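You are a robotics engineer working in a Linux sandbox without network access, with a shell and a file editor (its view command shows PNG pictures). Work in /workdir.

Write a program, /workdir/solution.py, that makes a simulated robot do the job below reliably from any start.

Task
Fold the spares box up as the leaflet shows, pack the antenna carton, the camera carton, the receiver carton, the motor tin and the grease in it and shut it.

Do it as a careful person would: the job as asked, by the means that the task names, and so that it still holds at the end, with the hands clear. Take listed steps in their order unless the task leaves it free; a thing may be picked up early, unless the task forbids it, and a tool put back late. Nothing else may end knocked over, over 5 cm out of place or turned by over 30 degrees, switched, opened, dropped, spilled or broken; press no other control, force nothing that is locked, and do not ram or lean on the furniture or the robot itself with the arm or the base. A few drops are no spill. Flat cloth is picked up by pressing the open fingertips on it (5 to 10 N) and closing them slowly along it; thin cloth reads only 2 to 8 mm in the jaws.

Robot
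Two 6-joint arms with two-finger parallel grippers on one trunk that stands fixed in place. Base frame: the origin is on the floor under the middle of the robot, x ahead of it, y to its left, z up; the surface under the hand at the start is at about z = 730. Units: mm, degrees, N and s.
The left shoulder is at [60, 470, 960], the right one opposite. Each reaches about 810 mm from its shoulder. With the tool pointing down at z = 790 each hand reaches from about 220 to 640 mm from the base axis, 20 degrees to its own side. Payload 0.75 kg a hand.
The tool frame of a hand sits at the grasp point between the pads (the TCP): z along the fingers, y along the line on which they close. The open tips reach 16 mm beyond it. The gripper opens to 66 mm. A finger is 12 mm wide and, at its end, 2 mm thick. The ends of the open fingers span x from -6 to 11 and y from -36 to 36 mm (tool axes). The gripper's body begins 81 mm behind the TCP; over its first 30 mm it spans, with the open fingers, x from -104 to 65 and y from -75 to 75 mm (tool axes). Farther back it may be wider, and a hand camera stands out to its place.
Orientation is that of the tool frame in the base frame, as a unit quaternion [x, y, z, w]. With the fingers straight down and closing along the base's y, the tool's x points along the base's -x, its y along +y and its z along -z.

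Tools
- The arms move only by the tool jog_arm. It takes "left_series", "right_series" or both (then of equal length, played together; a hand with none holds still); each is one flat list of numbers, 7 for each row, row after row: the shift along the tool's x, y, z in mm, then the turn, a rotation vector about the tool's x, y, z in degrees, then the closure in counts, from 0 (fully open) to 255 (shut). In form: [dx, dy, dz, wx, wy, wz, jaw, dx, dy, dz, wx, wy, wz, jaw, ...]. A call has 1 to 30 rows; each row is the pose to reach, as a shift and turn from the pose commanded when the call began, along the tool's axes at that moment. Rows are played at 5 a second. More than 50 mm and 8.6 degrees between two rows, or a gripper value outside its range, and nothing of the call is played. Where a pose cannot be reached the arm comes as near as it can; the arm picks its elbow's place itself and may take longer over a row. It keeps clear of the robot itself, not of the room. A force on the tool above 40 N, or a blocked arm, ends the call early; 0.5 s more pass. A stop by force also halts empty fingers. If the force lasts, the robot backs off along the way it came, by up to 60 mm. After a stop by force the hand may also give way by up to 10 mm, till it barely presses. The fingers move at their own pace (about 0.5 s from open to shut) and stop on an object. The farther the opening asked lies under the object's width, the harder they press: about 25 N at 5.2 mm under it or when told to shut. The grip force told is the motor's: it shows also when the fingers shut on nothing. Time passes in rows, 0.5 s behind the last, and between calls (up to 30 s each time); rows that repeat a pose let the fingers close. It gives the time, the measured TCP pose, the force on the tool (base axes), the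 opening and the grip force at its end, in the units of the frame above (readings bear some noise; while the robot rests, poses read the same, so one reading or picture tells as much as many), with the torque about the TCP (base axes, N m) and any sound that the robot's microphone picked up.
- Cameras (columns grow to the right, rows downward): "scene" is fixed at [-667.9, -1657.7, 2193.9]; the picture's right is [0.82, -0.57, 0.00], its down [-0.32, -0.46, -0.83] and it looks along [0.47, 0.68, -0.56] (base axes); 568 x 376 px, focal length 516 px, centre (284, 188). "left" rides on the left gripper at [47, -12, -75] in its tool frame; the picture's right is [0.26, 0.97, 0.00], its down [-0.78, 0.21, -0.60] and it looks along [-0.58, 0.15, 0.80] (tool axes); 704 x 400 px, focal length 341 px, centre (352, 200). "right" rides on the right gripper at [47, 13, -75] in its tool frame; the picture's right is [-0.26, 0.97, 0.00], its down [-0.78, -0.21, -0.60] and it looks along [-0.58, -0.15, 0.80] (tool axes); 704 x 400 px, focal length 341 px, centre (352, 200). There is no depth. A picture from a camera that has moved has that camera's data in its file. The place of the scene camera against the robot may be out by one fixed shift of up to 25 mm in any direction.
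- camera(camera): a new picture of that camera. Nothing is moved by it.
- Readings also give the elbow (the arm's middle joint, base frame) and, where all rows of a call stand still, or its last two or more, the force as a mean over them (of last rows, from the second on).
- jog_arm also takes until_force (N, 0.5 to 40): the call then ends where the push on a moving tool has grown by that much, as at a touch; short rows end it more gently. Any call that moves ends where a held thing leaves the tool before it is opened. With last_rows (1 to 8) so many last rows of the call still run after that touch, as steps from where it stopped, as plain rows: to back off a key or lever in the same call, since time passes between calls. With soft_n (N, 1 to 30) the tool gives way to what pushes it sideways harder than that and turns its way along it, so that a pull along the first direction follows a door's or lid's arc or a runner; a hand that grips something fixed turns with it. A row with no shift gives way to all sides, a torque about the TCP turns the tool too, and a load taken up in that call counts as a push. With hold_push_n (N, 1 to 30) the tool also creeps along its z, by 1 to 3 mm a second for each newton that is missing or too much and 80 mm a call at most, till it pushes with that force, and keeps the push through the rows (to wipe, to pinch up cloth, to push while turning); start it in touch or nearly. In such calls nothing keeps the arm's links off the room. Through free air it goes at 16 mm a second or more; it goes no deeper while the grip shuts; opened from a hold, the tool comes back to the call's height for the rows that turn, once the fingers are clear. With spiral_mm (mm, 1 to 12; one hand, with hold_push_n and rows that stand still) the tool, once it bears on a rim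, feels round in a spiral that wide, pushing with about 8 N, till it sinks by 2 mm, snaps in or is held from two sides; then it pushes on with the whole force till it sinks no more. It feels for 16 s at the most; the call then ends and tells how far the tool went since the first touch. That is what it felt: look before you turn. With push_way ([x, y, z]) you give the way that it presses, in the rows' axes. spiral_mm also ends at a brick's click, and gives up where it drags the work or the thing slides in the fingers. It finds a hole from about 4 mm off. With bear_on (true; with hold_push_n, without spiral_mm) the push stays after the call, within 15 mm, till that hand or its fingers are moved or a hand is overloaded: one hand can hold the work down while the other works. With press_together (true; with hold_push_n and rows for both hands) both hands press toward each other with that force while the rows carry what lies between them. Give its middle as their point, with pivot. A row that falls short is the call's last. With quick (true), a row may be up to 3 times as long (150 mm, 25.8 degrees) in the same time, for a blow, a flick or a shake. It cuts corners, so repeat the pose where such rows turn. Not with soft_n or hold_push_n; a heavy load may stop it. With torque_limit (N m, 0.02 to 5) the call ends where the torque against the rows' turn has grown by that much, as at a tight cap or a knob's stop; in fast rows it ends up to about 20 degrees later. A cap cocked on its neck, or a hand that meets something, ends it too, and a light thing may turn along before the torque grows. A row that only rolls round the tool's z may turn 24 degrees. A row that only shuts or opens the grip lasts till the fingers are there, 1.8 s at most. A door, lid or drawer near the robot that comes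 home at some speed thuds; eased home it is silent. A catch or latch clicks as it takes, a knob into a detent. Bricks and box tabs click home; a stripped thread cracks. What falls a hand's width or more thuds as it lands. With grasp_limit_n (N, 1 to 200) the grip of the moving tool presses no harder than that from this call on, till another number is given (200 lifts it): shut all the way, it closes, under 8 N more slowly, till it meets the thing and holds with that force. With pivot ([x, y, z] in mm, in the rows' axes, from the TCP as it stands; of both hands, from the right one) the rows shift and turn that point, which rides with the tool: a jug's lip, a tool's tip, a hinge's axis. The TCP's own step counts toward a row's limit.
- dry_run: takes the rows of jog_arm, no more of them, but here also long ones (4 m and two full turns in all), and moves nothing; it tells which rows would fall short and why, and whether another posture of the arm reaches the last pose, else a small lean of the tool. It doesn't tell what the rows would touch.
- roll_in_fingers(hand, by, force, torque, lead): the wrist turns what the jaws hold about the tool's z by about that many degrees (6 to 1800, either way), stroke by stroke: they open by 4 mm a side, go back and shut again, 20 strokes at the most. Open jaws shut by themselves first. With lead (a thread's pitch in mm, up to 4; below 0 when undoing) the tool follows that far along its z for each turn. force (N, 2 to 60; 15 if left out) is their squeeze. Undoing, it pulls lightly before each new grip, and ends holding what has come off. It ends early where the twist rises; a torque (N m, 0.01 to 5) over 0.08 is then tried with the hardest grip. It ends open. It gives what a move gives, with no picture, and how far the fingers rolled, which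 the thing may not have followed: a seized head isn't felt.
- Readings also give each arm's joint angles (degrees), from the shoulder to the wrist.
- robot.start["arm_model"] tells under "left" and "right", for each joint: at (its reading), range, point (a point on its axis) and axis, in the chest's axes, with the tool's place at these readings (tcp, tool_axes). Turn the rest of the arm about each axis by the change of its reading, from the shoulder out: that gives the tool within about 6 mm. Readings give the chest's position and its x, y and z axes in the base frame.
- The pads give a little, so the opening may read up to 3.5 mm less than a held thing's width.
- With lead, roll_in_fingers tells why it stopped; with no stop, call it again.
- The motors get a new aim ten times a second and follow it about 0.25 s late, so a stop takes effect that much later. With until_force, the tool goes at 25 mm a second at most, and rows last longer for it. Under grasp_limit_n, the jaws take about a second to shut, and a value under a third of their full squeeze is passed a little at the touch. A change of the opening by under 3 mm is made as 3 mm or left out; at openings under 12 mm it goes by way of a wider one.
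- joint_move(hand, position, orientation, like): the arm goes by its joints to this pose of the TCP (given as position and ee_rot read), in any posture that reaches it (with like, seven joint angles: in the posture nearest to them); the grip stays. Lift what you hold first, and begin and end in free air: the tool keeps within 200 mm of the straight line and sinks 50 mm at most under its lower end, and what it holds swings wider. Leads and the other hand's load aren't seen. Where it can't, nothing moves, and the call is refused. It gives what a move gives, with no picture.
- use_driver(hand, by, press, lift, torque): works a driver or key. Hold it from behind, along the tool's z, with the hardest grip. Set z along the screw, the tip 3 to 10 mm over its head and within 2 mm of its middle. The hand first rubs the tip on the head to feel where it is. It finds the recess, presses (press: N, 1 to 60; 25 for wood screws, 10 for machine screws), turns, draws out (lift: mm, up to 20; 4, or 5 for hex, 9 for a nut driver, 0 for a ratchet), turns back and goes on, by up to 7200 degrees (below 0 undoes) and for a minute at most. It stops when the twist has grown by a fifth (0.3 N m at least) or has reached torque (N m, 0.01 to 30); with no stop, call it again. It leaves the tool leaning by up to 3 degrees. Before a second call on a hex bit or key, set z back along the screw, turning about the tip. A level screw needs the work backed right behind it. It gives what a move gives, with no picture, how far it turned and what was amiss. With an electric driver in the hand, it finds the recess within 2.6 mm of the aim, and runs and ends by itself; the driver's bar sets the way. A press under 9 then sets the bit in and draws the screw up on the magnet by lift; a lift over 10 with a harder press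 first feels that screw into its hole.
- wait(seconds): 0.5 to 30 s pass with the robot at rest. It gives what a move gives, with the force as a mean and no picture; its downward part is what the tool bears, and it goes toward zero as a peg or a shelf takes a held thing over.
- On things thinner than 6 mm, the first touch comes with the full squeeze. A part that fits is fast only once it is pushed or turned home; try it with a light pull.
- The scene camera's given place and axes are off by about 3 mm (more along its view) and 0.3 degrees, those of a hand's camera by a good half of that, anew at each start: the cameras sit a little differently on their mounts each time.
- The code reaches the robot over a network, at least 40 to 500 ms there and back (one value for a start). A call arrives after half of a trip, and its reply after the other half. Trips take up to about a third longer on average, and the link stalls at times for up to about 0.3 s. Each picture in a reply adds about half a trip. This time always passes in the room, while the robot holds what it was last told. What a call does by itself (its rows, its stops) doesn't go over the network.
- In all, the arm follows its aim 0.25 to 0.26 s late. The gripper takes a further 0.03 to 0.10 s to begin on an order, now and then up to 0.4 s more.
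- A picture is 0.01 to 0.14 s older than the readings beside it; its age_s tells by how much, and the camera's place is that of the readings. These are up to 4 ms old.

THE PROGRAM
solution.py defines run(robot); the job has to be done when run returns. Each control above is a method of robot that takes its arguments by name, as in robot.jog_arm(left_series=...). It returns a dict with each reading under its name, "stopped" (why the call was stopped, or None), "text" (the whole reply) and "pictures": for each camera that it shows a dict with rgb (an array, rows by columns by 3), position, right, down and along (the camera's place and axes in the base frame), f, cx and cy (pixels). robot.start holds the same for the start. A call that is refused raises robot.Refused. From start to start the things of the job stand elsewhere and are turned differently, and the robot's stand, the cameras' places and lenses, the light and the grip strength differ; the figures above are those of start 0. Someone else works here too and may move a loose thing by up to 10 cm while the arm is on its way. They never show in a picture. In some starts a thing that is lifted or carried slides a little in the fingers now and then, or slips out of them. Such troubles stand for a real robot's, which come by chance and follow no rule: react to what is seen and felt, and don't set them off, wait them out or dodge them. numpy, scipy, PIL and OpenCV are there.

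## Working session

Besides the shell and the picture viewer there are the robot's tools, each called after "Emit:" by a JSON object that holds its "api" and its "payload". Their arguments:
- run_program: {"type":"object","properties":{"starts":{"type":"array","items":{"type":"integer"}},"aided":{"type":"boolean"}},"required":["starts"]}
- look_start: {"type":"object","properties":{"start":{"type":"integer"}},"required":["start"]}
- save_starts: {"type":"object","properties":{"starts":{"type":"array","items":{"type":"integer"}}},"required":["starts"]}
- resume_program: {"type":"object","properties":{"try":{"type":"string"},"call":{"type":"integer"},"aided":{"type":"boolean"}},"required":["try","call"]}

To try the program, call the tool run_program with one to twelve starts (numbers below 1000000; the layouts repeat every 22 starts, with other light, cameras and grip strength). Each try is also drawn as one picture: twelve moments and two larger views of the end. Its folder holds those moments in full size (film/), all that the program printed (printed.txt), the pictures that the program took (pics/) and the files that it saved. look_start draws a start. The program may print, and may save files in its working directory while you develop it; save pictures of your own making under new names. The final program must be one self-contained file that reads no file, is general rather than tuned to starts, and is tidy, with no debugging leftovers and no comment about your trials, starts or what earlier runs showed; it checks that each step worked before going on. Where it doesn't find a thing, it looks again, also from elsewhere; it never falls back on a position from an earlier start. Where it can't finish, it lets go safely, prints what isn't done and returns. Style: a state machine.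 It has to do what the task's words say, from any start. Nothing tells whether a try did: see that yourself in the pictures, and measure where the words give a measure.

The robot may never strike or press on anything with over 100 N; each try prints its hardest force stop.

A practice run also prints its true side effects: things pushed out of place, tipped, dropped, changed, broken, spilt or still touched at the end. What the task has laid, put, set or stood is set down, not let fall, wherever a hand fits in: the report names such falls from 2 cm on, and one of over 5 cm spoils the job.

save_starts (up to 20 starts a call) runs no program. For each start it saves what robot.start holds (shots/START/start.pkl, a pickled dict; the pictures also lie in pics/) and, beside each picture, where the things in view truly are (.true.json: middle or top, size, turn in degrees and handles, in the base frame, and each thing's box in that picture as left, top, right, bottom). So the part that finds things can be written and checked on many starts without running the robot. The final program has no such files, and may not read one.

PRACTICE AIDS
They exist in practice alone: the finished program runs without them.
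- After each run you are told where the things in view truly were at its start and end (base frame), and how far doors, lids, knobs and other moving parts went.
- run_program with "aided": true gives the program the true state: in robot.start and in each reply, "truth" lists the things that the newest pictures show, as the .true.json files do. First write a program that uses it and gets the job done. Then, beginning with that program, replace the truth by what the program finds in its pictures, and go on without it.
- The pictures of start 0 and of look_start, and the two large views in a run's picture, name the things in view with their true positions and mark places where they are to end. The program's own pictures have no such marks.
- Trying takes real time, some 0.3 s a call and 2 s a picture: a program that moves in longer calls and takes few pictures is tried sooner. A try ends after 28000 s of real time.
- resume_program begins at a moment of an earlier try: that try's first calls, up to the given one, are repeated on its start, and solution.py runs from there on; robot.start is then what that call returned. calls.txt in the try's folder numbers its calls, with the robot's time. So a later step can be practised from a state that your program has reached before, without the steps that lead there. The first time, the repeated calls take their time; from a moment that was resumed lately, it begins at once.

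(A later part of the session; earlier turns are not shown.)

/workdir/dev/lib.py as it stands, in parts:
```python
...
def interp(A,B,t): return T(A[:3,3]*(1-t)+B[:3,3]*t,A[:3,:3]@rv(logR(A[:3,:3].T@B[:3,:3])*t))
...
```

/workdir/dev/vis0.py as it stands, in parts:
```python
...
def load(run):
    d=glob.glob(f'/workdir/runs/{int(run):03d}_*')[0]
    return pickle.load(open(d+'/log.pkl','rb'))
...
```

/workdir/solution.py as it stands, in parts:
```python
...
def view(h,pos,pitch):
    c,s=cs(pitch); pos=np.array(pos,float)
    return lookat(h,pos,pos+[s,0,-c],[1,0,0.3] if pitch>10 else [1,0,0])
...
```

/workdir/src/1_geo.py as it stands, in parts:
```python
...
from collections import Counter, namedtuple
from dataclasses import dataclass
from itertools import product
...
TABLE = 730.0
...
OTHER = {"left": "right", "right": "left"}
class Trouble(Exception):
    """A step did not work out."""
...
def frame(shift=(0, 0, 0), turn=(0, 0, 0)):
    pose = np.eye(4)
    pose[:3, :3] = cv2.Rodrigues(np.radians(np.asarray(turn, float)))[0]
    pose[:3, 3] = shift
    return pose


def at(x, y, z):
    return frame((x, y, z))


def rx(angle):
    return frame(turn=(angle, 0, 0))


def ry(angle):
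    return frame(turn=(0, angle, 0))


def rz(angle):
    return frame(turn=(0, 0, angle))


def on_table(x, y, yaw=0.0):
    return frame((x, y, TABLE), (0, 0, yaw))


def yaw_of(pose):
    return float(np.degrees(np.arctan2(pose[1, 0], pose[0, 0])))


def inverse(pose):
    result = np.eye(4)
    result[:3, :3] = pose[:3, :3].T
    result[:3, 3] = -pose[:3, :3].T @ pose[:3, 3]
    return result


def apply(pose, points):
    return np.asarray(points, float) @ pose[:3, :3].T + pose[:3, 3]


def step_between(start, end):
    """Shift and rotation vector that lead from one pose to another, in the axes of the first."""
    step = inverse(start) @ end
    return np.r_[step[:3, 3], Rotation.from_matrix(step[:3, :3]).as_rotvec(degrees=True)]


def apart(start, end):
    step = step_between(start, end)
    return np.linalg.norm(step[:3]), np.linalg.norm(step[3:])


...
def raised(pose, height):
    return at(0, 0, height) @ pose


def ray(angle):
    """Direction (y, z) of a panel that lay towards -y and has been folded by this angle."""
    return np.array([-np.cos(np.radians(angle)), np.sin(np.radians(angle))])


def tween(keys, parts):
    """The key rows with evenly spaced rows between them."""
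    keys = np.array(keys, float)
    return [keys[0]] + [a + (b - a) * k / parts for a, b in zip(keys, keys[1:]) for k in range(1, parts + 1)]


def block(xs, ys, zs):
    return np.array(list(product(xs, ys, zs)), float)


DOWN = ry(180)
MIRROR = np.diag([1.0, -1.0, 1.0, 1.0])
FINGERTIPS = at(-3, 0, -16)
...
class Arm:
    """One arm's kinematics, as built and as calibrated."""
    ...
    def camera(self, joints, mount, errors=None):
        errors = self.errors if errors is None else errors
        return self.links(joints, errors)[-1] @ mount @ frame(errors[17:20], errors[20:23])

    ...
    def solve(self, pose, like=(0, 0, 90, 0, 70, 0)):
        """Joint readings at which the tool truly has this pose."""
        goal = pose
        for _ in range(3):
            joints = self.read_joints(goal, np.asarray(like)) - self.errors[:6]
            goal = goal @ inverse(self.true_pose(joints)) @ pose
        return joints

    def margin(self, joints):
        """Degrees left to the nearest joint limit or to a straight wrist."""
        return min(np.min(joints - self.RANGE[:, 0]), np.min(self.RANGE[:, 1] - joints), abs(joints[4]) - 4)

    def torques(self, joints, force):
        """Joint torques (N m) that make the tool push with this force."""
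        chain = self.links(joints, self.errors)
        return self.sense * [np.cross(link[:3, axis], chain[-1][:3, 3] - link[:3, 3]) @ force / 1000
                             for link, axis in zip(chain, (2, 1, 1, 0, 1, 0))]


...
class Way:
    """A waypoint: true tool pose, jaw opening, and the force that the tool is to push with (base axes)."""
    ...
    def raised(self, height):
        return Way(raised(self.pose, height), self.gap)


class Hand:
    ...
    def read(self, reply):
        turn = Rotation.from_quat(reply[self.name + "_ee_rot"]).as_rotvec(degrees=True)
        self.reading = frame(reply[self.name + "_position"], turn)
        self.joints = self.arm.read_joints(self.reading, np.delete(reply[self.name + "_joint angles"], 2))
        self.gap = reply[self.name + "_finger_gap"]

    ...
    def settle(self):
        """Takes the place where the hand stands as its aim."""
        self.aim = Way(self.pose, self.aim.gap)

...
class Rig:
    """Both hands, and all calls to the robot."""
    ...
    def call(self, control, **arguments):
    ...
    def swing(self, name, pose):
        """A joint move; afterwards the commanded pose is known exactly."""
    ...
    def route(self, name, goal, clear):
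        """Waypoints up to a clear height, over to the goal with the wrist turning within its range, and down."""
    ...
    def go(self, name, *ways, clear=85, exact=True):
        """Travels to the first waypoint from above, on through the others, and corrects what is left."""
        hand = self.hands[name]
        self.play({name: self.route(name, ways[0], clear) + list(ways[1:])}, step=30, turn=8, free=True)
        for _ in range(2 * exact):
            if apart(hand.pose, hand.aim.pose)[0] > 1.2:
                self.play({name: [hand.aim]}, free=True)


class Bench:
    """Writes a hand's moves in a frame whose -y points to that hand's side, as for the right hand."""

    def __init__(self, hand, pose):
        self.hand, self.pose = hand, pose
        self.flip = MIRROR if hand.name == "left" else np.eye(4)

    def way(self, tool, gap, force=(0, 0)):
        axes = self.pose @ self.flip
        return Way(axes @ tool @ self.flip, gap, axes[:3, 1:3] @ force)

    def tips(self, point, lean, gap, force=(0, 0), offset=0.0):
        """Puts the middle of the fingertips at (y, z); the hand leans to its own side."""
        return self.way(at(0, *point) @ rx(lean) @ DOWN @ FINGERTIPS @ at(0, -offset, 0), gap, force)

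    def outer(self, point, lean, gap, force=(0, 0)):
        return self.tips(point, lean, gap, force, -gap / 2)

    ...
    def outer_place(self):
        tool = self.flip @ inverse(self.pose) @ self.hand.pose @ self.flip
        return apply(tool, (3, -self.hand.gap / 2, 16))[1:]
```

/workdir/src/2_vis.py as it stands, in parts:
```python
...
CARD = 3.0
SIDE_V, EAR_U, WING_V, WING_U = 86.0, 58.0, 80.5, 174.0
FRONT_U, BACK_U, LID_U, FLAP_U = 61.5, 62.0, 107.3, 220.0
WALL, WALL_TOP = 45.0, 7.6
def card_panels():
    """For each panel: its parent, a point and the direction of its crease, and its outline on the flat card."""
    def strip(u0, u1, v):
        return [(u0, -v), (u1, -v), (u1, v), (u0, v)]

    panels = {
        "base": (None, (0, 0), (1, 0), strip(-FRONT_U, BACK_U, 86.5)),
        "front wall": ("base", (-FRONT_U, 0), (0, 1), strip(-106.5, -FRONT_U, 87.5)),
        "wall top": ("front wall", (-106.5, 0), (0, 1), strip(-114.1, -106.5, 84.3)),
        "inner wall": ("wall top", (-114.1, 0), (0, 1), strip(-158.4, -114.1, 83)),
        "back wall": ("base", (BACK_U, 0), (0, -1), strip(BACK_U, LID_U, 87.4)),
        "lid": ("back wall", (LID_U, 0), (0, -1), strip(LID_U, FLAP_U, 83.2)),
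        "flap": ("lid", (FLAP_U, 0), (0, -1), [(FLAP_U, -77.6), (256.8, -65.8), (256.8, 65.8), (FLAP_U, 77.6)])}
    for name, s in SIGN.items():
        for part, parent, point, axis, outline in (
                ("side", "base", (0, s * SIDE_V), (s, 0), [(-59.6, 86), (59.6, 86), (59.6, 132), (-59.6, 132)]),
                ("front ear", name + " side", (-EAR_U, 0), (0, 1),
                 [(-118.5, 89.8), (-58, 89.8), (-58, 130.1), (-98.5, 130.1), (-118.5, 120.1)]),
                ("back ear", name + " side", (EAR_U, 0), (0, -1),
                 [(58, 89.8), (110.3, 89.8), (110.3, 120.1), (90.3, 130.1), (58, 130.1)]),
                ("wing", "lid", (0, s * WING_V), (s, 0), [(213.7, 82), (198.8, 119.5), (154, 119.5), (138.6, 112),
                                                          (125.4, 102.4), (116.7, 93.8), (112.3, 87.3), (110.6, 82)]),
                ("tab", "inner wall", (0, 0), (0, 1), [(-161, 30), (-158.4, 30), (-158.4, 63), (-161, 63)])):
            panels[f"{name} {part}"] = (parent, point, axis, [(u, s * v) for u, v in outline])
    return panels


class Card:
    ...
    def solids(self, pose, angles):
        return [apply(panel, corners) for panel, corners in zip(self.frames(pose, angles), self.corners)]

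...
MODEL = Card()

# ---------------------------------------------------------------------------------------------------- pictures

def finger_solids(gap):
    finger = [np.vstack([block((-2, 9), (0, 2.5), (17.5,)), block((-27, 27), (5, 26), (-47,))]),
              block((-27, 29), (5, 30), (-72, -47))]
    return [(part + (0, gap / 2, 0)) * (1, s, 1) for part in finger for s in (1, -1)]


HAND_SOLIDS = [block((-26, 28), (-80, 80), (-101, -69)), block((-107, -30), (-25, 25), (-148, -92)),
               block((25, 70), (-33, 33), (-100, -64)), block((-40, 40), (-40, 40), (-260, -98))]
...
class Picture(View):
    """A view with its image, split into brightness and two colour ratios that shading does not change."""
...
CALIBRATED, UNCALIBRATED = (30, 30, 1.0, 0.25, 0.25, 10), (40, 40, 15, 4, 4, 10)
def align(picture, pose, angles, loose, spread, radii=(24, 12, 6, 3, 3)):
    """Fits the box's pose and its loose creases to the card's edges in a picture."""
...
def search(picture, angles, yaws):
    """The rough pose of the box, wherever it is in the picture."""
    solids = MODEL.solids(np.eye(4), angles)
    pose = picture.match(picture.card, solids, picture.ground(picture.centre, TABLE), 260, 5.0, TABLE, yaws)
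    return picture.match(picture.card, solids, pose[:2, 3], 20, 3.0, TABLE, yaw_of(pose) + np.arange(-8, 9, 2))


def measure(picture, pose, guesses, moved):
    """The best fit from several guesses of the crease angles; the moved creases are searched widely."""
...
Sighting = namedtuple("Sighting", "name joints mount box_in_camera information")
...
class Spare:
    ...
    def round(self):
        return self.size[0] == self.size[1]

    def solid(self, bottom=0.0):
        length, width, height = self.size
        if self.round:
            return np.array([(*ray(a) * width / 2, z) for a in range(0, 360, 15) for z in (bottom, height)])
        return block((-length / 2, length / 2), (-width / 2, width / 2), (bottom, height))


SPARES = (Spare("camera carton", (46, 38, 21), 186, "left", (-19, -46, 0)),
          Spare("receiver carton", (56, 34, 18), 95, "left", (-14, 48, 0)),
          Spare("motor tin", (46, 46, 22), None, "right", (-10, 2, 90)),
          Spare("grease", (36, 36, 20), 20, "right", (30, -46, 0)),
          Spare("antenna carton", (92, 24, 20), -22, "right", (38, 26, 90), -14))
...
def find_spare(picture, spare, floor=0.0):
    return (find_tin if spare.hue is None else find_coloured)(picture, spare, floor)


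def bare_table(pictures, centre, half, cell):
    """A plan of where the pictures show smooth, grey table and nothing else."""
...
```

```bash
cd /workdir; python - <<'EOF'
import re
s=open('src/1_geo.py').read()
s=s.replace('''def ray(angle):''','''def glide(start, end, parts=6):
    """Level poses along a straight line, turning the shorter way about the vertical."""
    turn = (yaw_of(end) - yaw_of(start) + 180) % 360 - 180
    return [frame(start[:3, 3] + (end[:3, 3] - start[:3, 3]) * share, (0, 0, yaw_of(start) + turn * share))
            for share in np.linspace(0, 1, parts + 1)]


def ray(angle):''')
s=s.replace('''    def torques(self, joints, force):''','''    def room(self, poses):
        """The least margin along a path; negative if the wrist would have to flip on the way."""
        path = [self.solve(poses[0])]
        for pose in poses[1:]:
            if self.margin(path[-1]) < 0:
                break
            path.append(self.solve(pose, path[-1]))
        smooth = all(np.abs(b - a).max() < 70 for a, b in zip(path, path[1:]))
        return min(map(self.margin, path)) if smooth else -1.0

    def torques(self, joints, force):''')
s=s.replace('''                self.play({name: [hand.aim]}, free=True)

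''','''                self.play({name: [hand.aim]}, free=True)

    def rest(self, *names):
        """Eases hands off what they touch and takes them out of the way."""
        for name in names:
            hand, home = self.hands[name], at(330, 300 * SIGN[name], 930) @ rx(-15 * SIGN[name]) @ DOWN
            if np.any(hand.aim.force):
                hand.settle()
                self.play({name: [hand.aim, hand.aim.raised(10)]}, step=10)
            if apart(hand.pose, home)[0] > 25:
                self.go(name, Way(home, hand.aim.gap), clear=130, exact=False)

''')
s=s.replace('''    def way(self, tool, gap, force=(0, 0)):''','''    def go(self, *ways, **options):
        self.rig.go(self.hand.name, *ways, **options)

    def play(self, *ways, **options):
        self.rig.play({self.hand.name: list(ways)}, **options)

    def way(self, tool, gap, force=(0, 0)):''')
s=s.replace('''    def __init__(self, hand, pose):
        self.hand, self.pose = hand, pose
        self.flip = MIRROR if hand.name == "left" else np.eye(4)''','''    def __init__(self, rig, name, pose):
        self.rig, self.hand, self.pose = rig, rig.hands[name], pose
        self.flip = MIRROR if name == "left" else np.eye(4)''')
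open('src/1_geo.py','w').write(s)
EOF
cat > src/3_box.py <<'EOF'


class Cameras:
    """Points the hand cameras and takes their pictures."""

    ATTITUDES = ((15, 0), (15, 15), (0, 0), (0, 15), (-15, 15), (-15, 30), (-30, 30))

    def __init__(self, rig):
        self.rig, self.white = rig, {}
        self.mounts = {name: self.mount(name, rig.robot.start["pictures"][name]) for name in SIGN}

    def mount(self, name, shot):
        axes = Rotation.from_matrix(np.column_stack([shot["right"], shot["down"], shot["along"]]))
        return inverse(self.rig.hands[name].reading) @ frame(shot["position"], axes.as_rotvec(degrees=True))

    def viewpoint(self, name, target, height, yaw=0, attitudes=ATTITUDES):
        """A tool pose, this high over the table, from which the target (x, y) is in the middle of the picture."""
        arm = self.rig.hands[name].arm
        for tilt, lean in attitudes:
            pose = rx(-SIGN[name] * lean) @ rz(SIGN[name] * yaw) @ ry(tilt) @ DOWN
            along, eye = (pose @ self.mounts[name])[:3, 2:].T
            pose[:3, 3] = (*target[:2], TABLE) - eye + along * (height + eye[2]) / along[2]
            if pose[0, 3] > 200 and arm.room([pose]) > 12:
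                return pose
        return None

    def take(self, name):
        shot = self.rig.call("camera", camera=name)["pictures"][name]
        hand, other = self.rig.hands[name], self.rig.hands[OTHER[name]]
        self.mounts[name] = self.mount(name, shot)
        blockers = [apply(hand.pose, solid) for solid in finger_solids(hand.gap)]
        blockers += [apply(other.pose, solid) for solid in finger_solids(other.gap) + HAND_SOLIDS]
        lens = shot["f"], np.array([shot["cx"], shot["cy"]]) - 0.5, shot["rgb"].shape[:2]
        picture = Picture(hand.arm.camera(hand.joints, self.mounts[name]), lens, blockers, shot["rgb"], self.white.get(name))
        self.white[name] = picture.white
        return picture

    def look(self, name, target, height=190, yaw=0, attitudes=ATTITUDES):
        """A picture of a place on the table; None if the hand cannot get it into view."""
        pose = self.viewpoint(name, target, height, yaw, attitudes)
        if pose is None:
            return None
        self.rig.play({name: self.rig.route(name, Way(pose, 66), 130)}, step=35, turn=8, dwell=1, free=True)
        return self.take(name)


# ------------------------------------------------------------------------------------------------ folding the box

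SIDES_PLACE, HEM_PLACE = on_table(315, 0, 0), on_table(330, -62, 90)
WINGS_PLACE, PACKING_PLACE = on_table(470, 0, 180), on_table(330, -28, 90)
HEM = ("front wall", "wall top", "inner wall")
LID = ("back wall", "lid", "flap")


def over_panels(*panels, behind=0.0):
    """The point (y, z) reached from a crease along panels given as (fold, length), and so far behind the last."""
    angles = np.cumsum([fold for fold, _ in panels])
    along = sum(length * ray(angle) for angle, (_, length) in zip(angles, panels))
    return (0, CARD / 2) + along - behind * ray(angles[-1] + 90)


class Box:
    """What is known of the box, and the ways to measure, move and hold it."""

    # Where a hand looks from to calibrate its arm: u of the target, height, yaw, tilt and lean.
    POSTURES = ((40, 190, 0, 15, 0), (60, 150, 0, 0, 30), (20, 130, -70, 10, 10), (0, 140, 60, 10, 15),
                (120, 110, 0, -10, 10), (0, 150, -130, 10, 10), (-20, 120, 0, 25, 35))

    def __init__(self, rig, cameras):
        self.rig, self.cameras = rig, cameras
        self.pose, self.folds = None, dict.fromkeys(list(MODEL.panels)[1:], 0.0)
        self.guesses, self.moved = [], ()
        self.watch, self.hold = ("left", 40, 0), None

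    def find(self):
        """The flat card's rough pose, from the first place where a camera sees enough of it."""
        for name, target in (("left", (420, 90)), ("right", (420, 40)), ("left", (420, 260)), ("right", (420, -180))):
            self.rig.rest(OTHER[name])
            picture = self.cameras.look(name, target, 300)
            pose = search(picture, self.folds, range(-180, 180, 8))
            fit = align(picture, pose, self.folds, [], UNCALIBRATED)
            if fit.found > 100 and fit.share > 0.6:
                return on_table(*fit.pose[:2, 3], yaw_of(fit.pose))
        raise Trouble("the flat box is not to be seen")

    def calibrate(self):
        """Measures the flat card from several postures of each arm, and fits the arms' errors to that."""
        arms = {name: hand.arm for name, hand in self.rig.hands.items()}
        pose, sightings = self.find(), []
        for name, hand in self.rig.hands.items():
            self.rig.rest(OTHER[name])
            for u, height, yaw, tilt, lean in ((40, 300, 0, 15, 0), *self.POSTURES):
                attitudes = [(tilt - less, lean + more) for less, more in product((0, 12, 24), (0, 12, 24))]
                picture = self.cameras.look(name, apply(pose, (u, 0, 0)), height, yaw, attitudes)
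                if picture is None:
                    continue
                known = any(sighting.name == name for sighting in sightings)
                guess = pose if known else search(picture, self.folds, yaw_of(pose) + np.arange(-16, 17, 8))
                fit = align(picture, guess, self.folds, [], UNCALIBRATED, (40, 24, 12, 6, 3, 3))
                if fit.found > 50 and fit.share > 0.7:
                    sightings.append(Sighting(name, hand.joints, self.cameras.mounts[name],
                                              inverse(picture.camera) @ fit.pose, fit.information))
                    pose, misfit = calibrate(arms, sightings, pose)
                    if misfit > 150:
                        raise Trouble("the box did not lie still")
            if sum(sighting.name == name for sighting in sightings) < 5:
                raise Trouble(f"the {name} camera saw too little of the box")
        self.pose = pose

    def expect(self, *outcomes):
        """Notes how the creases may stand after the next action, likeliest first; they may also stay as they are."""
        self.guesses = [{**self.folds, **outcome} for outcome in outcomes] + [self.folds]
        self.moved = sorted({name for outcome in outcomes for name in outcome})

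    def inspect(self):
        """Measures the box's pose and creases, if anything has touched it; searches if it is not where it was."""
        if not self.guesses:
            return
        name, u, v = self.watch
        for height, yaw, part in ((190, 0, 1), (260, -20, 0.5), (320, 15, 0)):
            picture = self.cameras.look(name, apply(self.pose, (u * part, v * part, 0)), height, yaw)
            if picture is None:
                continue
            fit = measure(picture, self.pose, self.guesses, self.moved)
            if fit.share < 0.6:
                pose = search(picture, self.guesses[0], yaw_of(self.pose) + np.arange(-96, 97, 8))
                fit = max(fit, measure(picture, pose, self.guesses, self.moved), key=lambda each: each.found)
            if fit.found > 50 and fit.share > 0.5:
                self.pose, self.folds = on_table(*fit.pose[:2, 3], yaw_of(fit.pose)), fit.angles
                self.guesses, self.moved = [], ()
                return
        raise Trouble("the box does not look as it should")

    def bench(self, name, u, v):
        """A hand's bench at a point of the box, with the box's axes that come nearest to the robot's."""
        return Bench(self.rig, name, self.pose @ at(u, v, 0) @ rz(-90 * round(yaw_of(self.pose) / 90)))

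    def is_at(self, place, slack=1):
        shift, turn = apart(self.pose, place)
        return shift < 9 * slack and turn < 4 * slack

    def let_go(self):
        if self.hold:
            self.hold = None
            self.guesses = self.guesses or [self.folds]
        self.rig.rest(*sorted(SIGN, key=lambda name: -self.rig.hands[name].pose[2, 3]))

    def bring(self, place):
        for _ in range(4):
            if self.is_at(place):
                return
            self.let_go()
            self.expect()
            walls = [name for name in SIGN if self.folds[name + " side"] > 70]
            if walls:
                self.carry(place, walls)
            else:
                self.drag(place)
            self.rig.rest(OTHER[self.watch[0]])
            self.inspect()
        if not self.is_at(place, 2):
            raise Trouble("the box cannot be moved to its place")

    def drag(self, place):
        """Slides the flat card with the fingertips of both hands."""
        poses, paths = glide(self.pose, place), {}
        for name, hand in self.rig.hands.items():
            for u, v, lean in ((0, 108, 20), (0, 108, 30), (-35, 70, 30), (-90, 60, 36)):
                spots = [apply(pose, (u, v * SIGN[name], CARD)) for pose in poses]
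                paths[name] = [at(*spot) @ rx(-SIGN[name] * lean) @ ry(-lean / 3) @ DOWN @ FINGERTIPS for spot in spots]
                if hand.arm.room(paths[name]) > 12:
                    break
        for name, path in paths.items():
            self.rig.go(name, Way(raised(path[0], 10), 0), exact=False)
        self.rig.play({name: [Way(path[0], 0), Way(path[0], 0, (0, 0, -7))] for name, path in paths.items()}, step=4)
        pulls = {name: (path[-1] - path[0])[:2, 3] / (apart(path[0], path[-1])[0] + 3) * 3 for name, path in paths.items()}
        self.rig.play({name: [Way(pose, 0, (*pulls[name], -7)) for pose in path] + [Way(path[-1], 0, (0, 0, -7))]
                       for name, path in paths.items()}, step=10)
        self.rig.play({name: [Way(hand.pose, 0), Way(raised(hand.pose, 12), 0), Way(raised(hand.pose, 60), 0)]
                       for name, hand in self.rig.hands.items()}, step=12)
        self.pose = place

    def carry(self, place, walls):
        """Takes the box by one of its standing sides and slides it."""
        poses = glide(self.pose, place)
        choices = [(name, [pose @ at(0, SIDE_V * SIGN[wall], 28) @ rz(turn) @ DOWN @ FINGERTIPS for pose in poses])
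                   for name in SIGN for wall in walls for turn in (0, 180)]
        name, path = max(choices, key=lambda choice: self.rig.hands[choice[0]].arm.room(choice[1]))
        self.rig.go(name, Way(raised(path[0], 30), 36), clear=100)
        self.rig.play({name: [Way(path[0], 36)] + [Way(path[0], 0)] * 4}, step=10)
        if self.rig.hands[name].gap > 1.0:
            self.pose = place
            self.rig.play({name: [Way(pose, 0) for pose in path[1:]]}, step=15, turn=6)
        end = self.rig.hands[name].aim.pose
        self.rig.play({name: [Way(end, 30), Way(end, 30), Way(raised(end, 60), 30)]}, step=12)

    def prepare(self, place, worker, watch, hold):
        """Has the box at its place, held by the other hand at (u, v, lean, force) and measured by the worker's camera."""
        self.watch = worker, *watch
        if self.hold == (worker, hold) and self.is_at(place, 2.5):
            return
        self.bring(place)
        self.let_go()
        u, v, lean, force = hold
        bench = self.bench(OTHER[worker], u, v)
        self.hold = worker, hold
        self.expect()
        bench.go(bench.tips((0, 13), lean, 0))
        bench.play(bench.tips((0, CARD), lean, 0), bench.tips((0, CARD), lean, 0, (0, -force)), step=4)
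        self.inspect()


class Folder:
    """The folds. Card springs back, so each crease is taken well past the angle at which it is to stay."""

    def __init__(self, rig, box):
        self.rig, self.box = rig, box

    def pry(self, bench, reach, gap, lean, push, lift, top=45):
        """Raises a flat panel by the friction of a finger pushed against its edge. Tells whether it came along."""
        holder = self.rig.hands[OTHER[bench.hand.name]]
        held = holder.aim

        def push_on(keys, step):
            ways = [bench.outer(point, lean + more, gap, force) for point, more, force in keys]
            braces = [Way(held.pose, held.gap, held.force - np.multiply(way.force, (0.6, 0.6, 0))) for way in ways]
            self.rig.play({bench.hand.name: ways, holder.name: braces}, step=step)

        start = -reach - 9
        bench.go(bench.outer((start, 50), lean, gap), bench.outer((start, 6), lean, gap))
        bench.play(bench.outer((start, -3), lean, gap), step=3)
        floor = min(bench.outer_place()[1], 1.5)
        bench.hand.aim = bench.outer((start, floor), lean, gap)
        push_on([((start + 3, floor), 0, (0, -2)), ((-reach, floor), 0, (2, -3)), ((-reach, floor), 0, (push, -3))], 3)
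        edge = bench.outer_place()[0]
        bench.hand.aim = bench.outer((edge, floor), lean, gap, (push, -3))
        crease = np.array([edge + reach, floor])
        if abs(crease[0]) < 12:
            push_on([(crease + reach * ray(a), a / 4, lift * min(a / 14, 1) * ray(a + 90)
                      - push * np.interp(a, (20, 45), (1, 0.6)) * ray(a)) for a in (0, 2, 5, *range(10, top + 1, 5))], 5)
        end = bench.outer_place()
        bench.hand.settle()
        push_on([(point, top / 4, (0, 0)) for point in (end, end + (-8, 2), (start - 6, end[1] + 2))], 8)
        return abs(np.linalg.norm(end - crease) - reach) < 7 and end[1] > 0.4 * reach

    def sweep(self, bench, reach, top, force, leans, gaps):
        """Pushes a raised panel over from behind; the lean and the opening change on the way."""
        def way(angle, share=1):
            radius = np.interp(angle, (0, 30, 70), (reach - 2, reach - 9, 0.72 * reach))
            gap = np.interp(angle, (100, 150), gaps)
            push = share * force * np.interp(angle, (10, 90, 180), (0, 0.8, 1.3)) * ray(angle + 90)
            return bench.outer(over_panels((angle, radius), behind=1.5 if gap else 3.5),
                               np.interp(angle, (30, 110), leans), gap, push)

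        bench.go(bench.outer((-reach - 14, 22), leans[0], gaps[0]), bench.outer((-reach - 9, 2), leans[0], gaps[0]), clear=0)
        bench.play(*(way(angle) for angle in (*range(2, top, 8), top)), step=5, dwell=2)
        clear = [bench.outer((-0.9 * reach, z), leans[1], gaps[0]) for z in (0.8 * reach, reach + 30)]
        bench.play(*(way(angle, 0) for angle in np.arange(top - 10, top / 2, -12)), *clear, step=8)

    def side(self, name):
        box = self.box
        box.prepare(SIDES_PLACE, name, (20, 50 * SIGN[name]), (0, -28 * SIGN[name], 27, 15))
        bench, side = box.bench(name, 0, SIDE_V * SIGN[name]), name + " side"
        box.expect({side: 86, name + " front ear": -38, name + " back ear": -38}, {side: 30})
        if box.folds[side] > 30 or self.pry(bench, 46, 66, 10, 14, 4.5):
            self.sweep(bench, 46, 170, 4, (30, 26), (66, 14))

    def ear(self, name, which):
        """Pinches an ear of a standing side from above and turns it inward."""
        box, end = self.box, 1 if which == "back" else -1
        box.prepare(SIDES_PLACE, name, (20, 50 * SIGN[name]), (0, -28 * SIGN[name], 27, 15))
        bench, ear = box.bench(name, end * EAR_U, SIDE_V * SIGN[name]), f"{name} {which} ear"
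        side, start, top, rest = box.folds[name + " side"], box.folds[ear], 156, 85

        def pinch(angle, gap=0, height=27, side=84):
            place = at(0, 0, CARD / 2) @ rx(90 - side) @ rz(end * angle) @ at(end * 34, 0, height)
            return bench.way(place @ rz(90 - end * 90) @ DOWN @ FINGERTIPS, gap)

        box.expect({ear: 80})
        bench.go(pinch(start, 36, 75, side), pinch(start, 36, 52, side))
        bench.play(pinch(start, 36, 27, side), *[pinch(start, 0, 27, side)] * 4, step=10)
        if bench.hand.gap < 1:
            rest = start
        else:
            bench.play(*(pinch(angle) for angle in (*np.arange(start, top, 8), top)), turn=8, dwell=1)
            bench.play(*(pinch(angle) for angle in np.linspace(top, rest, 10)), turn=8)
        bench.play(*[pinch(rest, 20, 27, side)] * 3, pinch(rest, 20, 80, side), step=12)

    def flatten_back_ear(self, name):
        """Squeezes a back ear against its side, so that it stays clear of the rising back wall. Tells if it was caught."""
        box = self.box
        box.prepare(SIDES_PLACE, name, (20, 50 * SIGN[name]), (0, -28 * SIGN[name], 27, 15))
        bench = box.bench(name, EAR_U, SIDE_V * SIGN[name])

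        def finger(x, y, gap=66, height=24, lean=10):
            return bench.way(at(x, y, height) @ rx(lean) @ rz(180) @ DOWN @ FINGERTIPS @ at(0, gap / 2, 0), gap)

        box.expect({name + " back ear": 95})
        bench.go(finger(32, 24, height=80), finger(32, 24, height=52))
        bench.play(finger(30, 24), *(finger(*-38 * ray(angle) * (1, -1)) for angle in (55, 75, 95, 115, 135)),
                   finger(-28, 20, 40), finger(-28, 10, 16, lean=7), *[finger(-28, 4.5, 0, lean=4)] * 4, step=12)
        caught = bench.hand.gap > 3.5
        bench.play(*[finger(-28, 20, 30)] * 2, finger(-28, 20, 30, 85), step=12)
        return caught

    def hem_bench(self):
        self.box.prepare(HEM_PLACE, "right", (-60, 0), (30, 0, 34, 17))
        return self.box.bench("right", -FRONT_U, 0)

    def raise_front(self):
        bench, front = self.hem_bench(), HEM[0]
        self.box.expect({front: 41}, {front: 12})
        if self.box.folds[front] > 15 or self.pry(bench, 97, 66, 10, 9, 3, top=40):
            self.sweep(bench, 97, 88, 2.5, (30, 22), (66, 66))

    def crease_wall_top(self):
        """Pinches the front panel just beyond the front wall and bends it there."""
        bench, start = self.hem_bench(), self.box.folds[HEM[0]]

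        def pinch(front, top, gap=0, along=1):
            return bench.tips(over_panels((front, WALL), (top, along)), 90 - front - top, gap)

        self.box.expect(dict(zip(HEM, (30, 40, 0))))
        bench.go(pinch(start, 0, 30, 85), pinch(start, 0, 30, 62))
        bench.play(pinch(start, 0, 30), *[pinch(start, 0)] * 4, step=10)
        if bench.hand.gap < 1:
            return bench.play(*[pinch(start, 0, 30)] * 2, pinch(start, 0, 30, 85), step=12)
        bench.play(*(pinch(*angles) for angles in tween([(start, 0), (14, 92)], 12)))
        return bench.play(pinch(31, 45), *[pinch(31, 45, 20)] * 2, pinch(31, 45, 20, 75))

    def lock_hem(self):
        """Rolls the inner wall over the ears and presses its tabs into their slots. Tells whether they clicked."""
        bench = self.hem_bench()
        front, top, inner = (self.box.folds[name] for name in HEM)

        def roll(front, top, inner, along, lean, gap, push, down, behind=2.5):
            point = over_panels((front, WALL), (top, WALL_TOP), (inner, along), behind=behind)
            return bench.inner(point, lean, gap, (push, -down))

        def clamp(y, z, lean, gap, push=0, down=0):
            return bench.inner((y, z), lean, gap, (push, -down))

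        self.box.expect(dict(zip(HEM, (90, 90, 89))), dict(zip(HEM, (53, 56, 39))))
        self.rig.heard = ""
        bench.go(roll(front, top, inner, 26, 15, 54, 0, 0, 28).raised(60), roll(front, top, inner, 26, 15, 54, 0, 0, 28))
        keys = [(82, 55, 3, 26, 15, 54, 3, 0), (84, 75, 10, 26, 15, 54, 2, 5), (86, 80, 25, 27, 12, 52, 1, 8),
                (88, 82, 45, 30, 10, 46, 0, 8), (89, 85, 65, 34, 6, 34, 0, 6), (90, 88, 80, 37, 3, 18, 0, 2)]
        bench.play(*(roll(*key) for key in tween([(front, top, inner, 26, 15, 54, 0, 0), keys[0]], 5)), step=8)
        bench.play(*(roll(*key) for key in tween(keys, 2)[1:]), step=8)
        for _ in range(3):
            bench.play(*[clamp(5.5, 10, 2, 0)] * 4)
            bench.play(*[clamp(5.5, 10, 11, 0, -5)] * 2, *[clamp(5.5, 10, 2, 0)] * 2)
            bench.play(*[clamp(16, 10, 1, 24)] * 2, *[clamp(16, 8, 1, 24)] * 2, step=5)
            bench.play(*[clamp(5, 8, 1, 0)] * 4)
            bench.play(*[clamp(5, 8, 1, 0)] * 4, grasp_limit_n=9)
            bench.play(*[clamp(5, 8, 1, 0, 0, 16)] * 3, clamp(5, 8, 1, 0))
            bench.play(*[clamp(16, 8, 2, 24)] * 2, clamp(16, 62, 2, 24), step=8, grasp_limit_n=200)
            bench.play(*[clamp(7, 62, 0, 0)] * 2, clamp(7, 53, 0, 0), step=5)
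            bench.play(clamp(7, 49, 0, 0), *[clamp(7, 49, 0, 0, 0, 18)] * 2, clamp(7, 50, 0, 0), clamp(7, 70, 0, 0), step=5)
            if "click" in self.rig.heard:
                return True
            bench.play(*[clamp(22, 70, 2, 40)] * 2, clamp(22, 10, 2, 40), step=10)
        bench.play(clamp(22, 70, 2, 40), step=10)
        return False

    def flap(self):
        box = self.box
        box.prepare(HEM_PLACE, "left", (170, 0), (176, 0, 36, 17))
        bench = box.bench("left", FLAP_U, 0)
        box.expect({"flap": 62}, {"flap": 20})
        if box.folds["flap"] > 30 or self.pry(bench, 37, 18, 20, 16, 7):
            self.sweep(bench, 37, 125, 7, (33, 45), (0, 0))

    def wing(self, side):
        box, name = self.box, side if abs(yaw_of(WINGS_PLACE)) < 90 else OTHER[side]
        box.prepare(WINGS_PLACE, name, (140, 45 * SIGN[side]), (170, -8 * SIGN[side], 34, 18))
        bench, wing = box.bench(name, WING_U, WING_V * SIGN[side]), side + " wing"
        box.expect({wing: 92}, {wing: 25})
        if box.folds[wing] > 30 or self.pry(bench, 39, 30, 13, 16, 6):
            self.sweep(bench, 38, 172, 5, (30, 28), (50, 14))

    def back_the_box(self):
        """Stands the right fingertips before the front wall, so that the box cannot slide away from its lid."""
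        self.box.bring(PACKING_PLACE)
        self.box.let_go()
        self.box.inspect()
        self.box.let_go()
        stop = self.box.bench("right", -FRONT_U - CARD / 2, 0)
        stop.go(stop.tips((-25, 90), 40, 0), stop.tips((-14, 36), 40, 0))
        stop.play(stop.tips((-3.5, 36), 40, 0), step=4)

    def crease_back(self, bench):
        """Pulls the lid up by its flap, which bends the back wall's crease and leaves room for a finger."""
        flap = self.box.folds["flap"]

        def pinch(back, gap=0, along=13, bend=0, pull=0):
            point = over_panels((back, FLAP_U - BACK_U), (flap - bend, along))
            return bench.tips(point, 90 - back - flap + bend, gap, pull * (ray(back) + ray(back + 90) / 2))

        bench.go(pinch(0, 34, 75), pinch(0, 34, 45))
        bench.play(pinch(0, 34), *[pinch(0)] * 4, step=10)
        rest = 24 * (bench.hand.gap > 1)
        if rest:
            bench.play(*(pinch(56 * share, bend=7 * share, pull=4) for share in np.linspace(0, 1, 13)[1:]), step=15)
            bench.play(*(pinch(back) for back in np.linspace(46, rest, 4)), step=15)
        bench.play(*[pinch(rest, 24)] * 2, pinch(rest, 24, 60), step=15)

    def raise_back(self):
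        self.back_the_box()
        self.box.watch = "left", 110, 0
        self.box.expect({"back wall": 22, "lid": 2})
        self.crease_back(self.box.bench("left", BACK_U, 0))

    def shut(self):
        """The left hand stands the back wall up and swings the lid over while the right hand tucks the flap in."""
        box = self.box
        self.back_the_box()
        bench, front = box.bench("left", BACK_U, 0), box.bench("right", BACK_U, 0)
        back_wall, lid_length = LID_U - BACK_U, FLAP_U - LID_U

        def lift(back, lid, lean, force=0, along=98, gap=0, behind=2):
            point = over_panels((back, back_wall), (lid, along + 16), behind=behind) - 16 * ray(max(back + lid, 113 - lean))
            return bench.inner(point, lean, gap, force * ray(back + lid + 90))

        def clamp(lid, force, push):
            upper = over_panels((90, back_wall), (lid, 52), behind=2)
            span = upper - (-2.5, 32)
            return bench.inner(upper, np.degrees(np.arctan2(span[1], span[0])), np.linalg.norm(span) - 2,
                               force * ray(lid + 180) + (push, 0))

        def tuck(lid, flap, force=0, behind=2):
            point = over_panels((90, back_wall), (lid, lid_length), (flap, 22), behind=behind)
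            return front.outer(point * (-1, 1), 45, 0, force * ray(180 + lid + flap) * (-1, 1))

        box.watch = "left", 20, 0
        box.expect(dict(zip(LID, (89, 91, 88))), dict(zip(LID, (45, 40, 65))), dict(zip(LID, (88, 70, 65))))
        bench.go(bench.tips((-200, 120), 40, 0), lift(14, 0, 52, behind=12), clear=130)
        keys = [(20, 2, 52, 0, 98, 0), (45, 10, 52, 1, 98, 0), (70, 12, 52, 1.5, 98, 0), (84, 14, 52, 2, 80, 30),
                (86, 22, 54, 3, 52, 64), (90, 45, 53, 4, 52, 64)]
        bench.play(*(lift(*key) for key in tween(keys, 3)[1:]), *(clamp(lid, 5, 4) for lid in (50, 55, 60, 64)), step=10)
        self.rig.play({"right": [front.outer((-142, 36), 42, 0), front.outer((-154, 75), 45, 0), tuck(64, 62, 0, 10)],
                       "left": [clamp(64, 5, 1)]}, step=10)
        self.rig.play({"right": [tuck(64, 62), tuck(64, 85, 3), tuck(64, 110, 6), tuck(70, 108, 6), tuck(77, 102, 6)],
                       "left": [clamp(64, 5, 1), clamp(64, 5, 4), clamp(64, 5, 8), clamp(70, 5, 8), clamp(77, 6, 8)]}, step=6)
        self.rig.play({"right": [tuck(77, 90), tuck(77, 90, 0, 20)], "left": [clamp(77, 7, 4), clamp(77, 7, 3)]}, step=6)
        bench.play(clamp(84, 7, 3), clamp(90, 7, 3), step=6, dwell=2)
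        bench.hand.settle()
        pose = bench.hand.pose
        bench.play(bench.hand.aim, *(Way(at(0, y, z) @ pose, 66) for y, z in ((12, 12), (60, 70))), step=8)
        box.let_go()
EOF
cat > src/4_job.py <<'EOF'


# ------------------------------------------------------------------------------------------- handling the spares

def in_work_area(points, box):
    """Which table points the card or the hands will sweep while the box is moved and folded."""
    flat = np.vstack(MODEL.solids(np.eye(4), {}))
    swept = np.vstack([apply(pose, flat)[:, :2] for pose in glide(box, SIDES_PLACE, 2)])
    hull = cv2.convexHull(swept.astype(np.float32))
    dragged = np.array([cv2.pointPolygonTest(hull, (float(x), float(y)), True) > -15 for x, y in points[:, :2]])
    x, y = points[:, :2].T
    return dragged | ((x < 470) & (y > -255) & (y < 300)) | (np.hypot(x - 320, np.maximum(np.abs(y - 40) - 70, 0)) < 0) \
        | ((np.hypot(x - 322, y + 15) < 300) & (y > -190))


class Stock:
    """Where the spares are, and the ways to move them."""

    SURVEY = ((450, 150), (450, 380), (560, 260), (330, 260))
    MAP_CENTRE, MAP_HALF, MAP_CELL = np.array([450.0, 0.0]), 140, 4.0

    def __init__(self, rig, cameras, box):
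        self.rig, self.cameras, self.box = rig, cameras, box
        self.places, self.bare, self.in_hand = {}, None, None

    def spot(self, picture, spare):
        """A spare's pose in a picture, whether it stands on the table or on the card."""
        pose = find_spare(picture, spare)
        if pose is not None and (np.abs(apply(inverse(self.box.pose), pose[:3, 3])[:2] - (75, 0)) < (145, SIDE_V)).all():
            return find_spare(picture, spare, CARD)
        return pose

    def survey(self):
        """Looks the table over for the spares and for bare places."""
        pictures, views = [], {}
        for name in sorted(SIGN, key=lambda name: abs(self.rig.hands[name].pose[1, 3])):
            self.rig.rest(OTHER[name])
            for x, y in self.SURVEY[:2]:
                pictures.append(self.cameras.look(name, (x, y * SIGN[name]), 280))
        for picture, spare in product(pictures, SPARES):
            pose = self.spot(picture, spare)
            if pose is not None:
                views.setdefault(spare.name, []).append((np.linalg.norm((pose - picture.camera)[:3, 3]), pose))
        self.places = {name: min(found, key=lambda view: view[0])[1] for name, found in views.items()}
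        self.bare = bare_table(pictures, self.MAP_CENTRE, self.MAP_HALF, self.MAP_CELL)
        for spare in SPARES:
            if spare.name not in self.places:
                self.locate(spare)

    def locate(self, spare):
        """Finds a spare: where it was last, then from higher up, then all over the table."""
        last = self.places.pop(spare.name, None)
        looks = [] if last is None else [(spare.hand, last[:2, 3], 150), (spare.hand, last[:2, 3] + (40, 0), 260)]
        looks += [(name, (x, y * SIGN[name]), 240) for name in (spare.hand, OTHER[spare.hand]) for x, y in self.SURVEY[::-1]]
        for name, target, height in looks:
            self.rig.rest(OTHER[name])
            picture = self.cameras.look(name, target, height, attitudes=((25, 0), (25, 15), *Cameras.ATTITUDES))
            pose = None if picture is None else self.spot(picture, spare)
            if pose is not None:
                self.places[spare.name] = pose
                return
        raise Trouble(f"the {spare.name} is not to be seen")

    def outline(self, spare):
        return apply(self.places[spare.name], spare.solid())

    def is_in_the_way(self, spare):
        shoulder = self.rig.hands[spare.hand].arm.shoulder
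        far = np.linalg.norm((self.places[spare.name][:3, 3] - shoulder)[:2]) > 560
        return far or in_work_area(self.outline(spare), self.box.pose).any()

    def slot(self, spare):
        u, v, yaw = spare.slot
        return self.box.pose @ at(u, v, CARD) @ rz(yaw)

    def is_in_slot(self, spare):
        step = step_between(self.slot(spare), self.places[spare.name])
        return np.linalg.norm(step[:2]) < 4.5 and (spare.round or abs((step[5] + 90) % 180 - 90) < 6)

    def is_inside(self, spare):
        """Whether a spare stands in the box and leaves room for the lid's wings and flap."""
        u, v, _ = apply(inverse(self.box.pose), self.outline(spare)).T
        return u.min() > -48 and u.max() < 58 and np.abs(v).max() < 78

    def free_spots(self, spare):
        """Bare places outside the work area, the handiest first."""
        steps = np.arange(-self.MAP_HALF, self.MAP_HALF + 1) * self.MAP_CELL
        points = np.stack(np.meshgrid(*(self.MAP_CENTRE[:, None] + steps), indexing="ij"), -1)[::2, ::2].reshape(-1, 2)
        room = cv2.distanceTransform(self.bare, cv2.DIST_L2, 5)[::2, ::2].ravel() * self.MAP_CELL
        radius = np.hypot(*spare.size[:2]) / 2
        for other in SPARES:
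            if other is not spare and other.name in self.places:
                gap = np.linalg.norm(points - self.places[other.name][:2, 3], axis=1) - np.hypot(*other.size[:2]) / 2
                room = np.minimum(room, gap)
        reach = np.linalg.norm(points - self.rig.hands[spare.hand].arm.shoulder[:2], axis=1)
        usable = (room > radius + 8) & (reach < 550) & (points[:, 0] > 330) & (np.abs(points[:, 1]) < 470)
        points, cost = points[usable], (0.05 * reach + np.maximum(radius + 24 - room, 0) * 4)[usable]
        for angle in range(0, 360, 45):
            outside = ~in_work_area(points + (radius + 8) * ray(angle), self.box.pose) if len(points) else []
            points, cost = points[outside], cost[outside]
        return points[np.argsort(cost)]

    def is_clear(self, spare, pose, opening):
        """Whether open fingers at this pose keep off the other spares."""
        fingers = apply(pose, block((-8, 3, 15), (-opening / 2 - 8, -opening / 2, opening / 2, opening / 2 + 8), (16,)))
        for other in SPARES:
            if other is not spare and other.name in self.places:
                hull = cv2.convexHull(self.outline(other)[:, :2].astype(np.float32))
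                if any(cv2.pointPolygonTest(hull, (float(x), float(y)), True) > -2 for x, y, _ in fingers):
                    return False
        return True

    def plan(self, spare, goal, exact):
        """Tool poses that take a spare to a goal, and its width between the jaws. An exact goal also fixes its yaw."""
        arm, start = self.rig.hands[spare.hand].arm, self.places[spare.name]
        length, width, height = spare.size
        turns = (0, 180) if exact or spare.round or length > 58 else (0, 180, 90, 270)
        pitches = (0, 10, -10, 18, -18, 28, -28, 38, -38)[:5 if exact else 9]
        options = product(pitches, (0,) if exact else (0, 10, -10, 20, -20), turns,
                          range(0, 360, 15) if spare.round else (0, 180), (0,) if exact else (0, 30, -30, 60, -60, 90, -90))
        choices = []
        for pitch, roll, turn, spin, twist in options:
            source = start @ rz(spin)
            target = goal if exact else on_table(*goal[:2, 3], yaw_of(source) + twist)
            yaws = [(yaw_of(pose) + turn + 180) % 360 - 180 for pose in (source, target)]
            cost = abs(pitch) + 3 * abs(roll) + 20 * (turn % 180 > 0) + 0.1 * abs(yaws[0] - yaws[1]) + 0.05 * np.abs(yaws).sum()
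            choices.append((cost, len(choices), source, target, pitch, roll, turn))
        for (_, _, source, target, pitch, roll, turn), wary in (
                (choice, wary) for wary in (True, False) for choice in sorted(choices)):
            across = length if turn % 180 else width
            grasp = at(spare.grip * exact, 0, height - 11) @ rz(turn) @ rx(roll) @ ry(pitch) @ DOWN @ FINGERTIPS
            if arm.room([source @ grasp]) < 12 or (wary and not self.is_clear(spare, source @ grasp, min(across + 16, 66))):
                continue
            heights = (44, 44, 50, 57, 57, 57, 57) if exact else (40,) * 7
            path = [pose @ grasp for pose in (source, *map(raised, glide(source, target), heights), target)]
            if arm.room(path) > 12:
                return path, across
        raise Trouble(f"the {spare.name} cannot be reached")

    def take(self, spare, goal, exact):
        """Looks at a spare from just above and grips it. Returns the rest of its path."""
        name, hand = spare.hand, self.rig.hands[spare.hand]
        self.rig.rest(OTHER[name])
        for _ in range(4):
            path, across = self.plan(spare, goal, exact)
            hover = path[0] @ at(25, 0, -80)
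            self.rig.go(name, Way(hover, 66), clear=100, exact=False)
            pose = self.spot(self.cameras.take(name), spare)
            if pose is None:
                self.locate(spare)
                if apart(self.plan(spare, goal, exact)[0][0], path[0])[0] < 5:
                    break
            else:
                self.places[spare.name] = pose
                if apart(self.plan(spare, goal, exact)[0][0], path[0])[0] < 25:
                    break
        path, across = self.plan(spare, goal, exact)
        opening = min(across + 16, 66)
        self.rig.go(name, Way(raised(path[0], 50), opening), Way(raised(path[0], 22), opening), clear=60)
        self.rig.play({name: [Way(path[0], opening)]}, step=10)
        if hand.pose[2, 3] < path[0][2, 3] + 6:
            self.in_hand = spare, across, path[0]
            self.rig.play({name: [Way(path[0], across - 6)]}, dwell=3)
        self.check_grip(spare, across)
        return path[1:], across

    def check_grip(self, spare, across):
        if not across - 4.5 < self.rig.hands[spare.hand].gap < across + 2:
            raise Trouble(f"the {spare.name} is not well in the fingers")

    def move(self, spare, goal, exact):
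        name, hand = spare.hand, self.rig.hands[spare.hand]
        path, across = self.take(spare, goal, exact)
        self.rig.play({name: [Way(path[0], across - 6)]}, step=12)
        self.check_grip(spare, across)
        self.rig.play({name: [Way(pose, across - 6) for pose in path[1:-1]]}, step=22, turn=8, free=True)
        self.check_grip(spare, across)
        self.rig.play({name: [Way(raised(path[-1], 26), across - 6)]}, step=12, free=True)
        self.rig.play({name: [Way(raised(path[-1], -0.5), across - 6)]}, step=8)
        self.check_grip(spare, across)
        if hand.pose[2, 3] > path[-1][2, 3] + 7:
            raise Trouble(f"the {spare.name} came down on something")
        self.in_hand, self.places[spare.name] = None, goal
        self.rig.play({name: [Way(path[-1], across + 6)] * 3 + [Way(raised(path[-1], 70), across + 6)]}, step=10)
        self.locate(spare)

    def put_back(self):
        """Sets a spare that is still in the fingers down where it came from."""
        spare, across, source = self.in_hand
        hand = self.rig.hands[spare.hand]
        self.in_hand = None
        if hand.gap > across - 4.5 and apart(hand.pose, source)[0] > 8:
            self.rig.go(spare.hand, Way(raised(source, 15), across - 6), clear=70)
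            self.rig.play({spare.hand: [Way(source, across - 6)]}, step=8)
        self.rig.play({spare.hand: [Way(hand.pose, min(across + 12, 66))] * 3}, free=True)

    def park(self, spare):
        spots = self.free_spots(spare)
        if not len(spots):
            raise Trouble(f"there is no room for the {spare.name}")
        cv2.circle(self.bare, (np.round((spots[0] - self.MAP_CENTRE) / self.MAP_CELL) + self.MAP_HALF).astype(int)[::-1].tolist(), 2, 0, -1)
        self.move(spare, on_table(*spots[0]), exact=False)


# ------------------------------------------------------------------------------------------------------- the job

class State(Enum):
    CALIBRATE = "find the flat box"
    CLEAR = "make room for folding"
    SIDES = "fold the sides up"
    EARS = "fold the ears in"
    HEM = "fold and lock the front wall"
    FLAP = "crease the lid's flap"
    WINGS = "crease the lid's wings"
    PACK = "pack the spares"
    SHUT = "shut the lid"
    DONE = "done"


class Job:
    """The state machine. A visit to a state checks what has been reached, then does one action or moves on."""

    VISITS, TROUBLES = 18, 5

    def __init__(self, robot):
        self.rig = Rig(robot)
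        self.cameras = Cameras(self.rig)
        self.box = Box(self.rig, self.cameras)
        self.folder = Folder(self.rig, self.box)
        self.stock = Stock(self.rig, self.cameras, self.box)
        self.state, self.visits, self.troubles, self.felt = State.CALIBRATE, Counter(), Counter(), set()

    def calibrate(self):
        for name, hand in self.rig.hands.items():
            hand.arm.errors = Arm.PERFECT
            self.rig.swing(name, at(330, 300 * SIGN[name], 1000) @ DOWN)
        self.box.calibrate()
        return State.CLEAR

    def clear(self):
        stock = self.stock
        if stock.bare is None or len(stock.places) < len(SPARES):
            stock.survey()
        in_the_way = [spare for spare in SPARES if stock.is_in_the_way(spare)]
        if not in_the_way:
            self.box.expect()
            self.rig.rest("right")
            return State.SIDES
        stock.park(max(in_the_way, key=lambda spare: (spare.hand, spare.size[0])))
        return State.CLEAR

    def sides(self):
        self.box.inspect()
        for name in ("right", "left"):
            if self.box.folds[name + " side"] < 76:
                self.folder.side(name)
                return State.SIDES
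        return State.EARS

    def ears(self):
        self.box.inspect()
        for name in ("left", "right"):
            if self.box.folds[name + " back ear"] < 55:
                self.folder.ear(name, "back")
            elif name + " back ear" not in self.felt:
                if self.folder.flatten_back_ear(name):
                    self.felt.add(name + " back ear")
            elif self.box.folds[name + " front ear"] < 55:
                self.folder.ear(name, "front")
            else:
                continue
            return State.EARS
        return State.HEM

    def hem(self):
        self.box.inspect()
        front, top, inner = (self.box.folds[name] for name in HEM)
        if "tabs" in self.felt and front > 80:
            return State.FLAP
        if top + inner > 25:
            if self.folder.lock_hem():
                self.felt.add("tabs")
        elif front > 30:
            self.folder.crease_wall_top()
        else:
            self.folder.raise_front()
        return State.HEM

    def flap(self):
        self.box.inspect()
        if self.box.folds["flap"] > 48:
            return State.WINGS
        self.folder.flap()
        return State.FLAP

    def wings(self):
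        self.box.inspect()
        for side in SIGN:
            if self.box.folds[side + " wing"] < 84:
                self.folder.wing(side)
                return State.WINGS
        return State.PACK

    def pack(self):
        box, stock = self.box, self.stock
        if box.hold or not box.is_at(PACKING_PLACE, 2.5):
            box.let_go()
            box.watch = "left", 30, 0
            box.bring(PACKING_PLACE)
        box.inspect()
        for spare in SPARES:
            if spare.name not in stock.places:
                stock.locate(spare)
            if not stock.is_in_slot(spare):
                stock.move(spare, stock.slot(spare), exact=True)
                return State.PACK
        return State.SHUT

    def shut(self):
        self.box.inspect()
        back, lid, _ = (self.box.folds[name] for name in LID)
        if back > 82 and back + lid > 174:
            return State.DONE
        if back < 12:
            self.folder.raise_back()
        else:
            self.folder.shut()
        return State.SHUT

    def let_go(self):
        """Sets down what is carried, opens the fingers and draws both hands back."""
        if self.stock.in_hand:
            self.stock.put_back()
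        for name, hand in self.rig.hands.items():
            hand.settle()
            if hand.pose[2, 3] < TABLE + 130:
                gap = max(hand.gap, 20) if hand.gap > 1 else 0
                self.rig.play({name: [Way(hand.pose, gap)] * 3 + [Way(hand.pose @ at(0, 0, -45), gap)]},
                              step=12, grasp_limit_n=200)
        self.box.let_go()

    def step(self):
        """One visit to the present state."""
        self.visits[self.state] += 1
        try:
            self.state = getattr(self, self.state.name.lower())()
        except Trouble as trouble:
            print(f"Trouble while trying to {self.state.value}: {trouble}")
            self.troubles[self.state] += 1
            self.recover()

    def recover(self):
        for _ in range(3):
            try:
                return self.let_go()
            except Trouble as trouble:
                print(f"Trouble while letting go: {trouble}")
        return None

    def run(self):
        while self.state is not State.DONE:
            if self.visits[self.state] >= self.VISITS or self.troubles[self.state] >= self.TROUBLES:
                states = list(State)
                print("Not done: " + "; ".join(state.value for state in states[states.index(self.state):-1]))
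                break
            self.step()
        else:
            print("The box is folded, packed and shut.")
        self.recover()


def run(robot):
    Job(robot).run()
EOF
sed -i 's/^from dataclasses import dataclass/from dataclasses import dataclass\nfrom enum import Enum/' src/1_geo.py
cat > build.sh <<'EOF'
#!/bin/bash
# usage: build.sh final | build.sh dev ['python dict of harness options']
cd /workdir
cat src/1_geo.py src/2_vis.py src/3_box.py src/4_job.py > dev/prog.py
cp dev/prog.py solution.py
if [ "$1" = dev ]; then
cat >> solution.py <<EOT


import sys; sys.path.insert(0,'/workdir/dev')
import harness
def run(robot):
    harness.run(robot, globals(), **${2:-{\}})
EOT
fi
python -m pyflakes dev/prog.py 2>/dev/null; python -c "import ast;ast.parse(open('solution.py').read())"; wc -l dev/prog.py
EOF
chmod +x build.sh; ./build.sh final; ls shots | head -30; python -c "
import json;print(json.load(open('shots/0/pics/000_scene.true.json')) if 0 else '')"; ls shots/0 shots/0/pics
```

```text
1613 dev/prog.py
0
1
10
11
12
13
14
15
16
17
18
19
2
20
21
3
4
5
6
7
8
9

shots/0:
pics
start.pkl

shots/0/pics:
000_left.json
000_left.png
000_left.true.json
000_right.json
000_right.png
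000_right.true.json
000_scene.json
000_scene.png
000_scene.true.json
```

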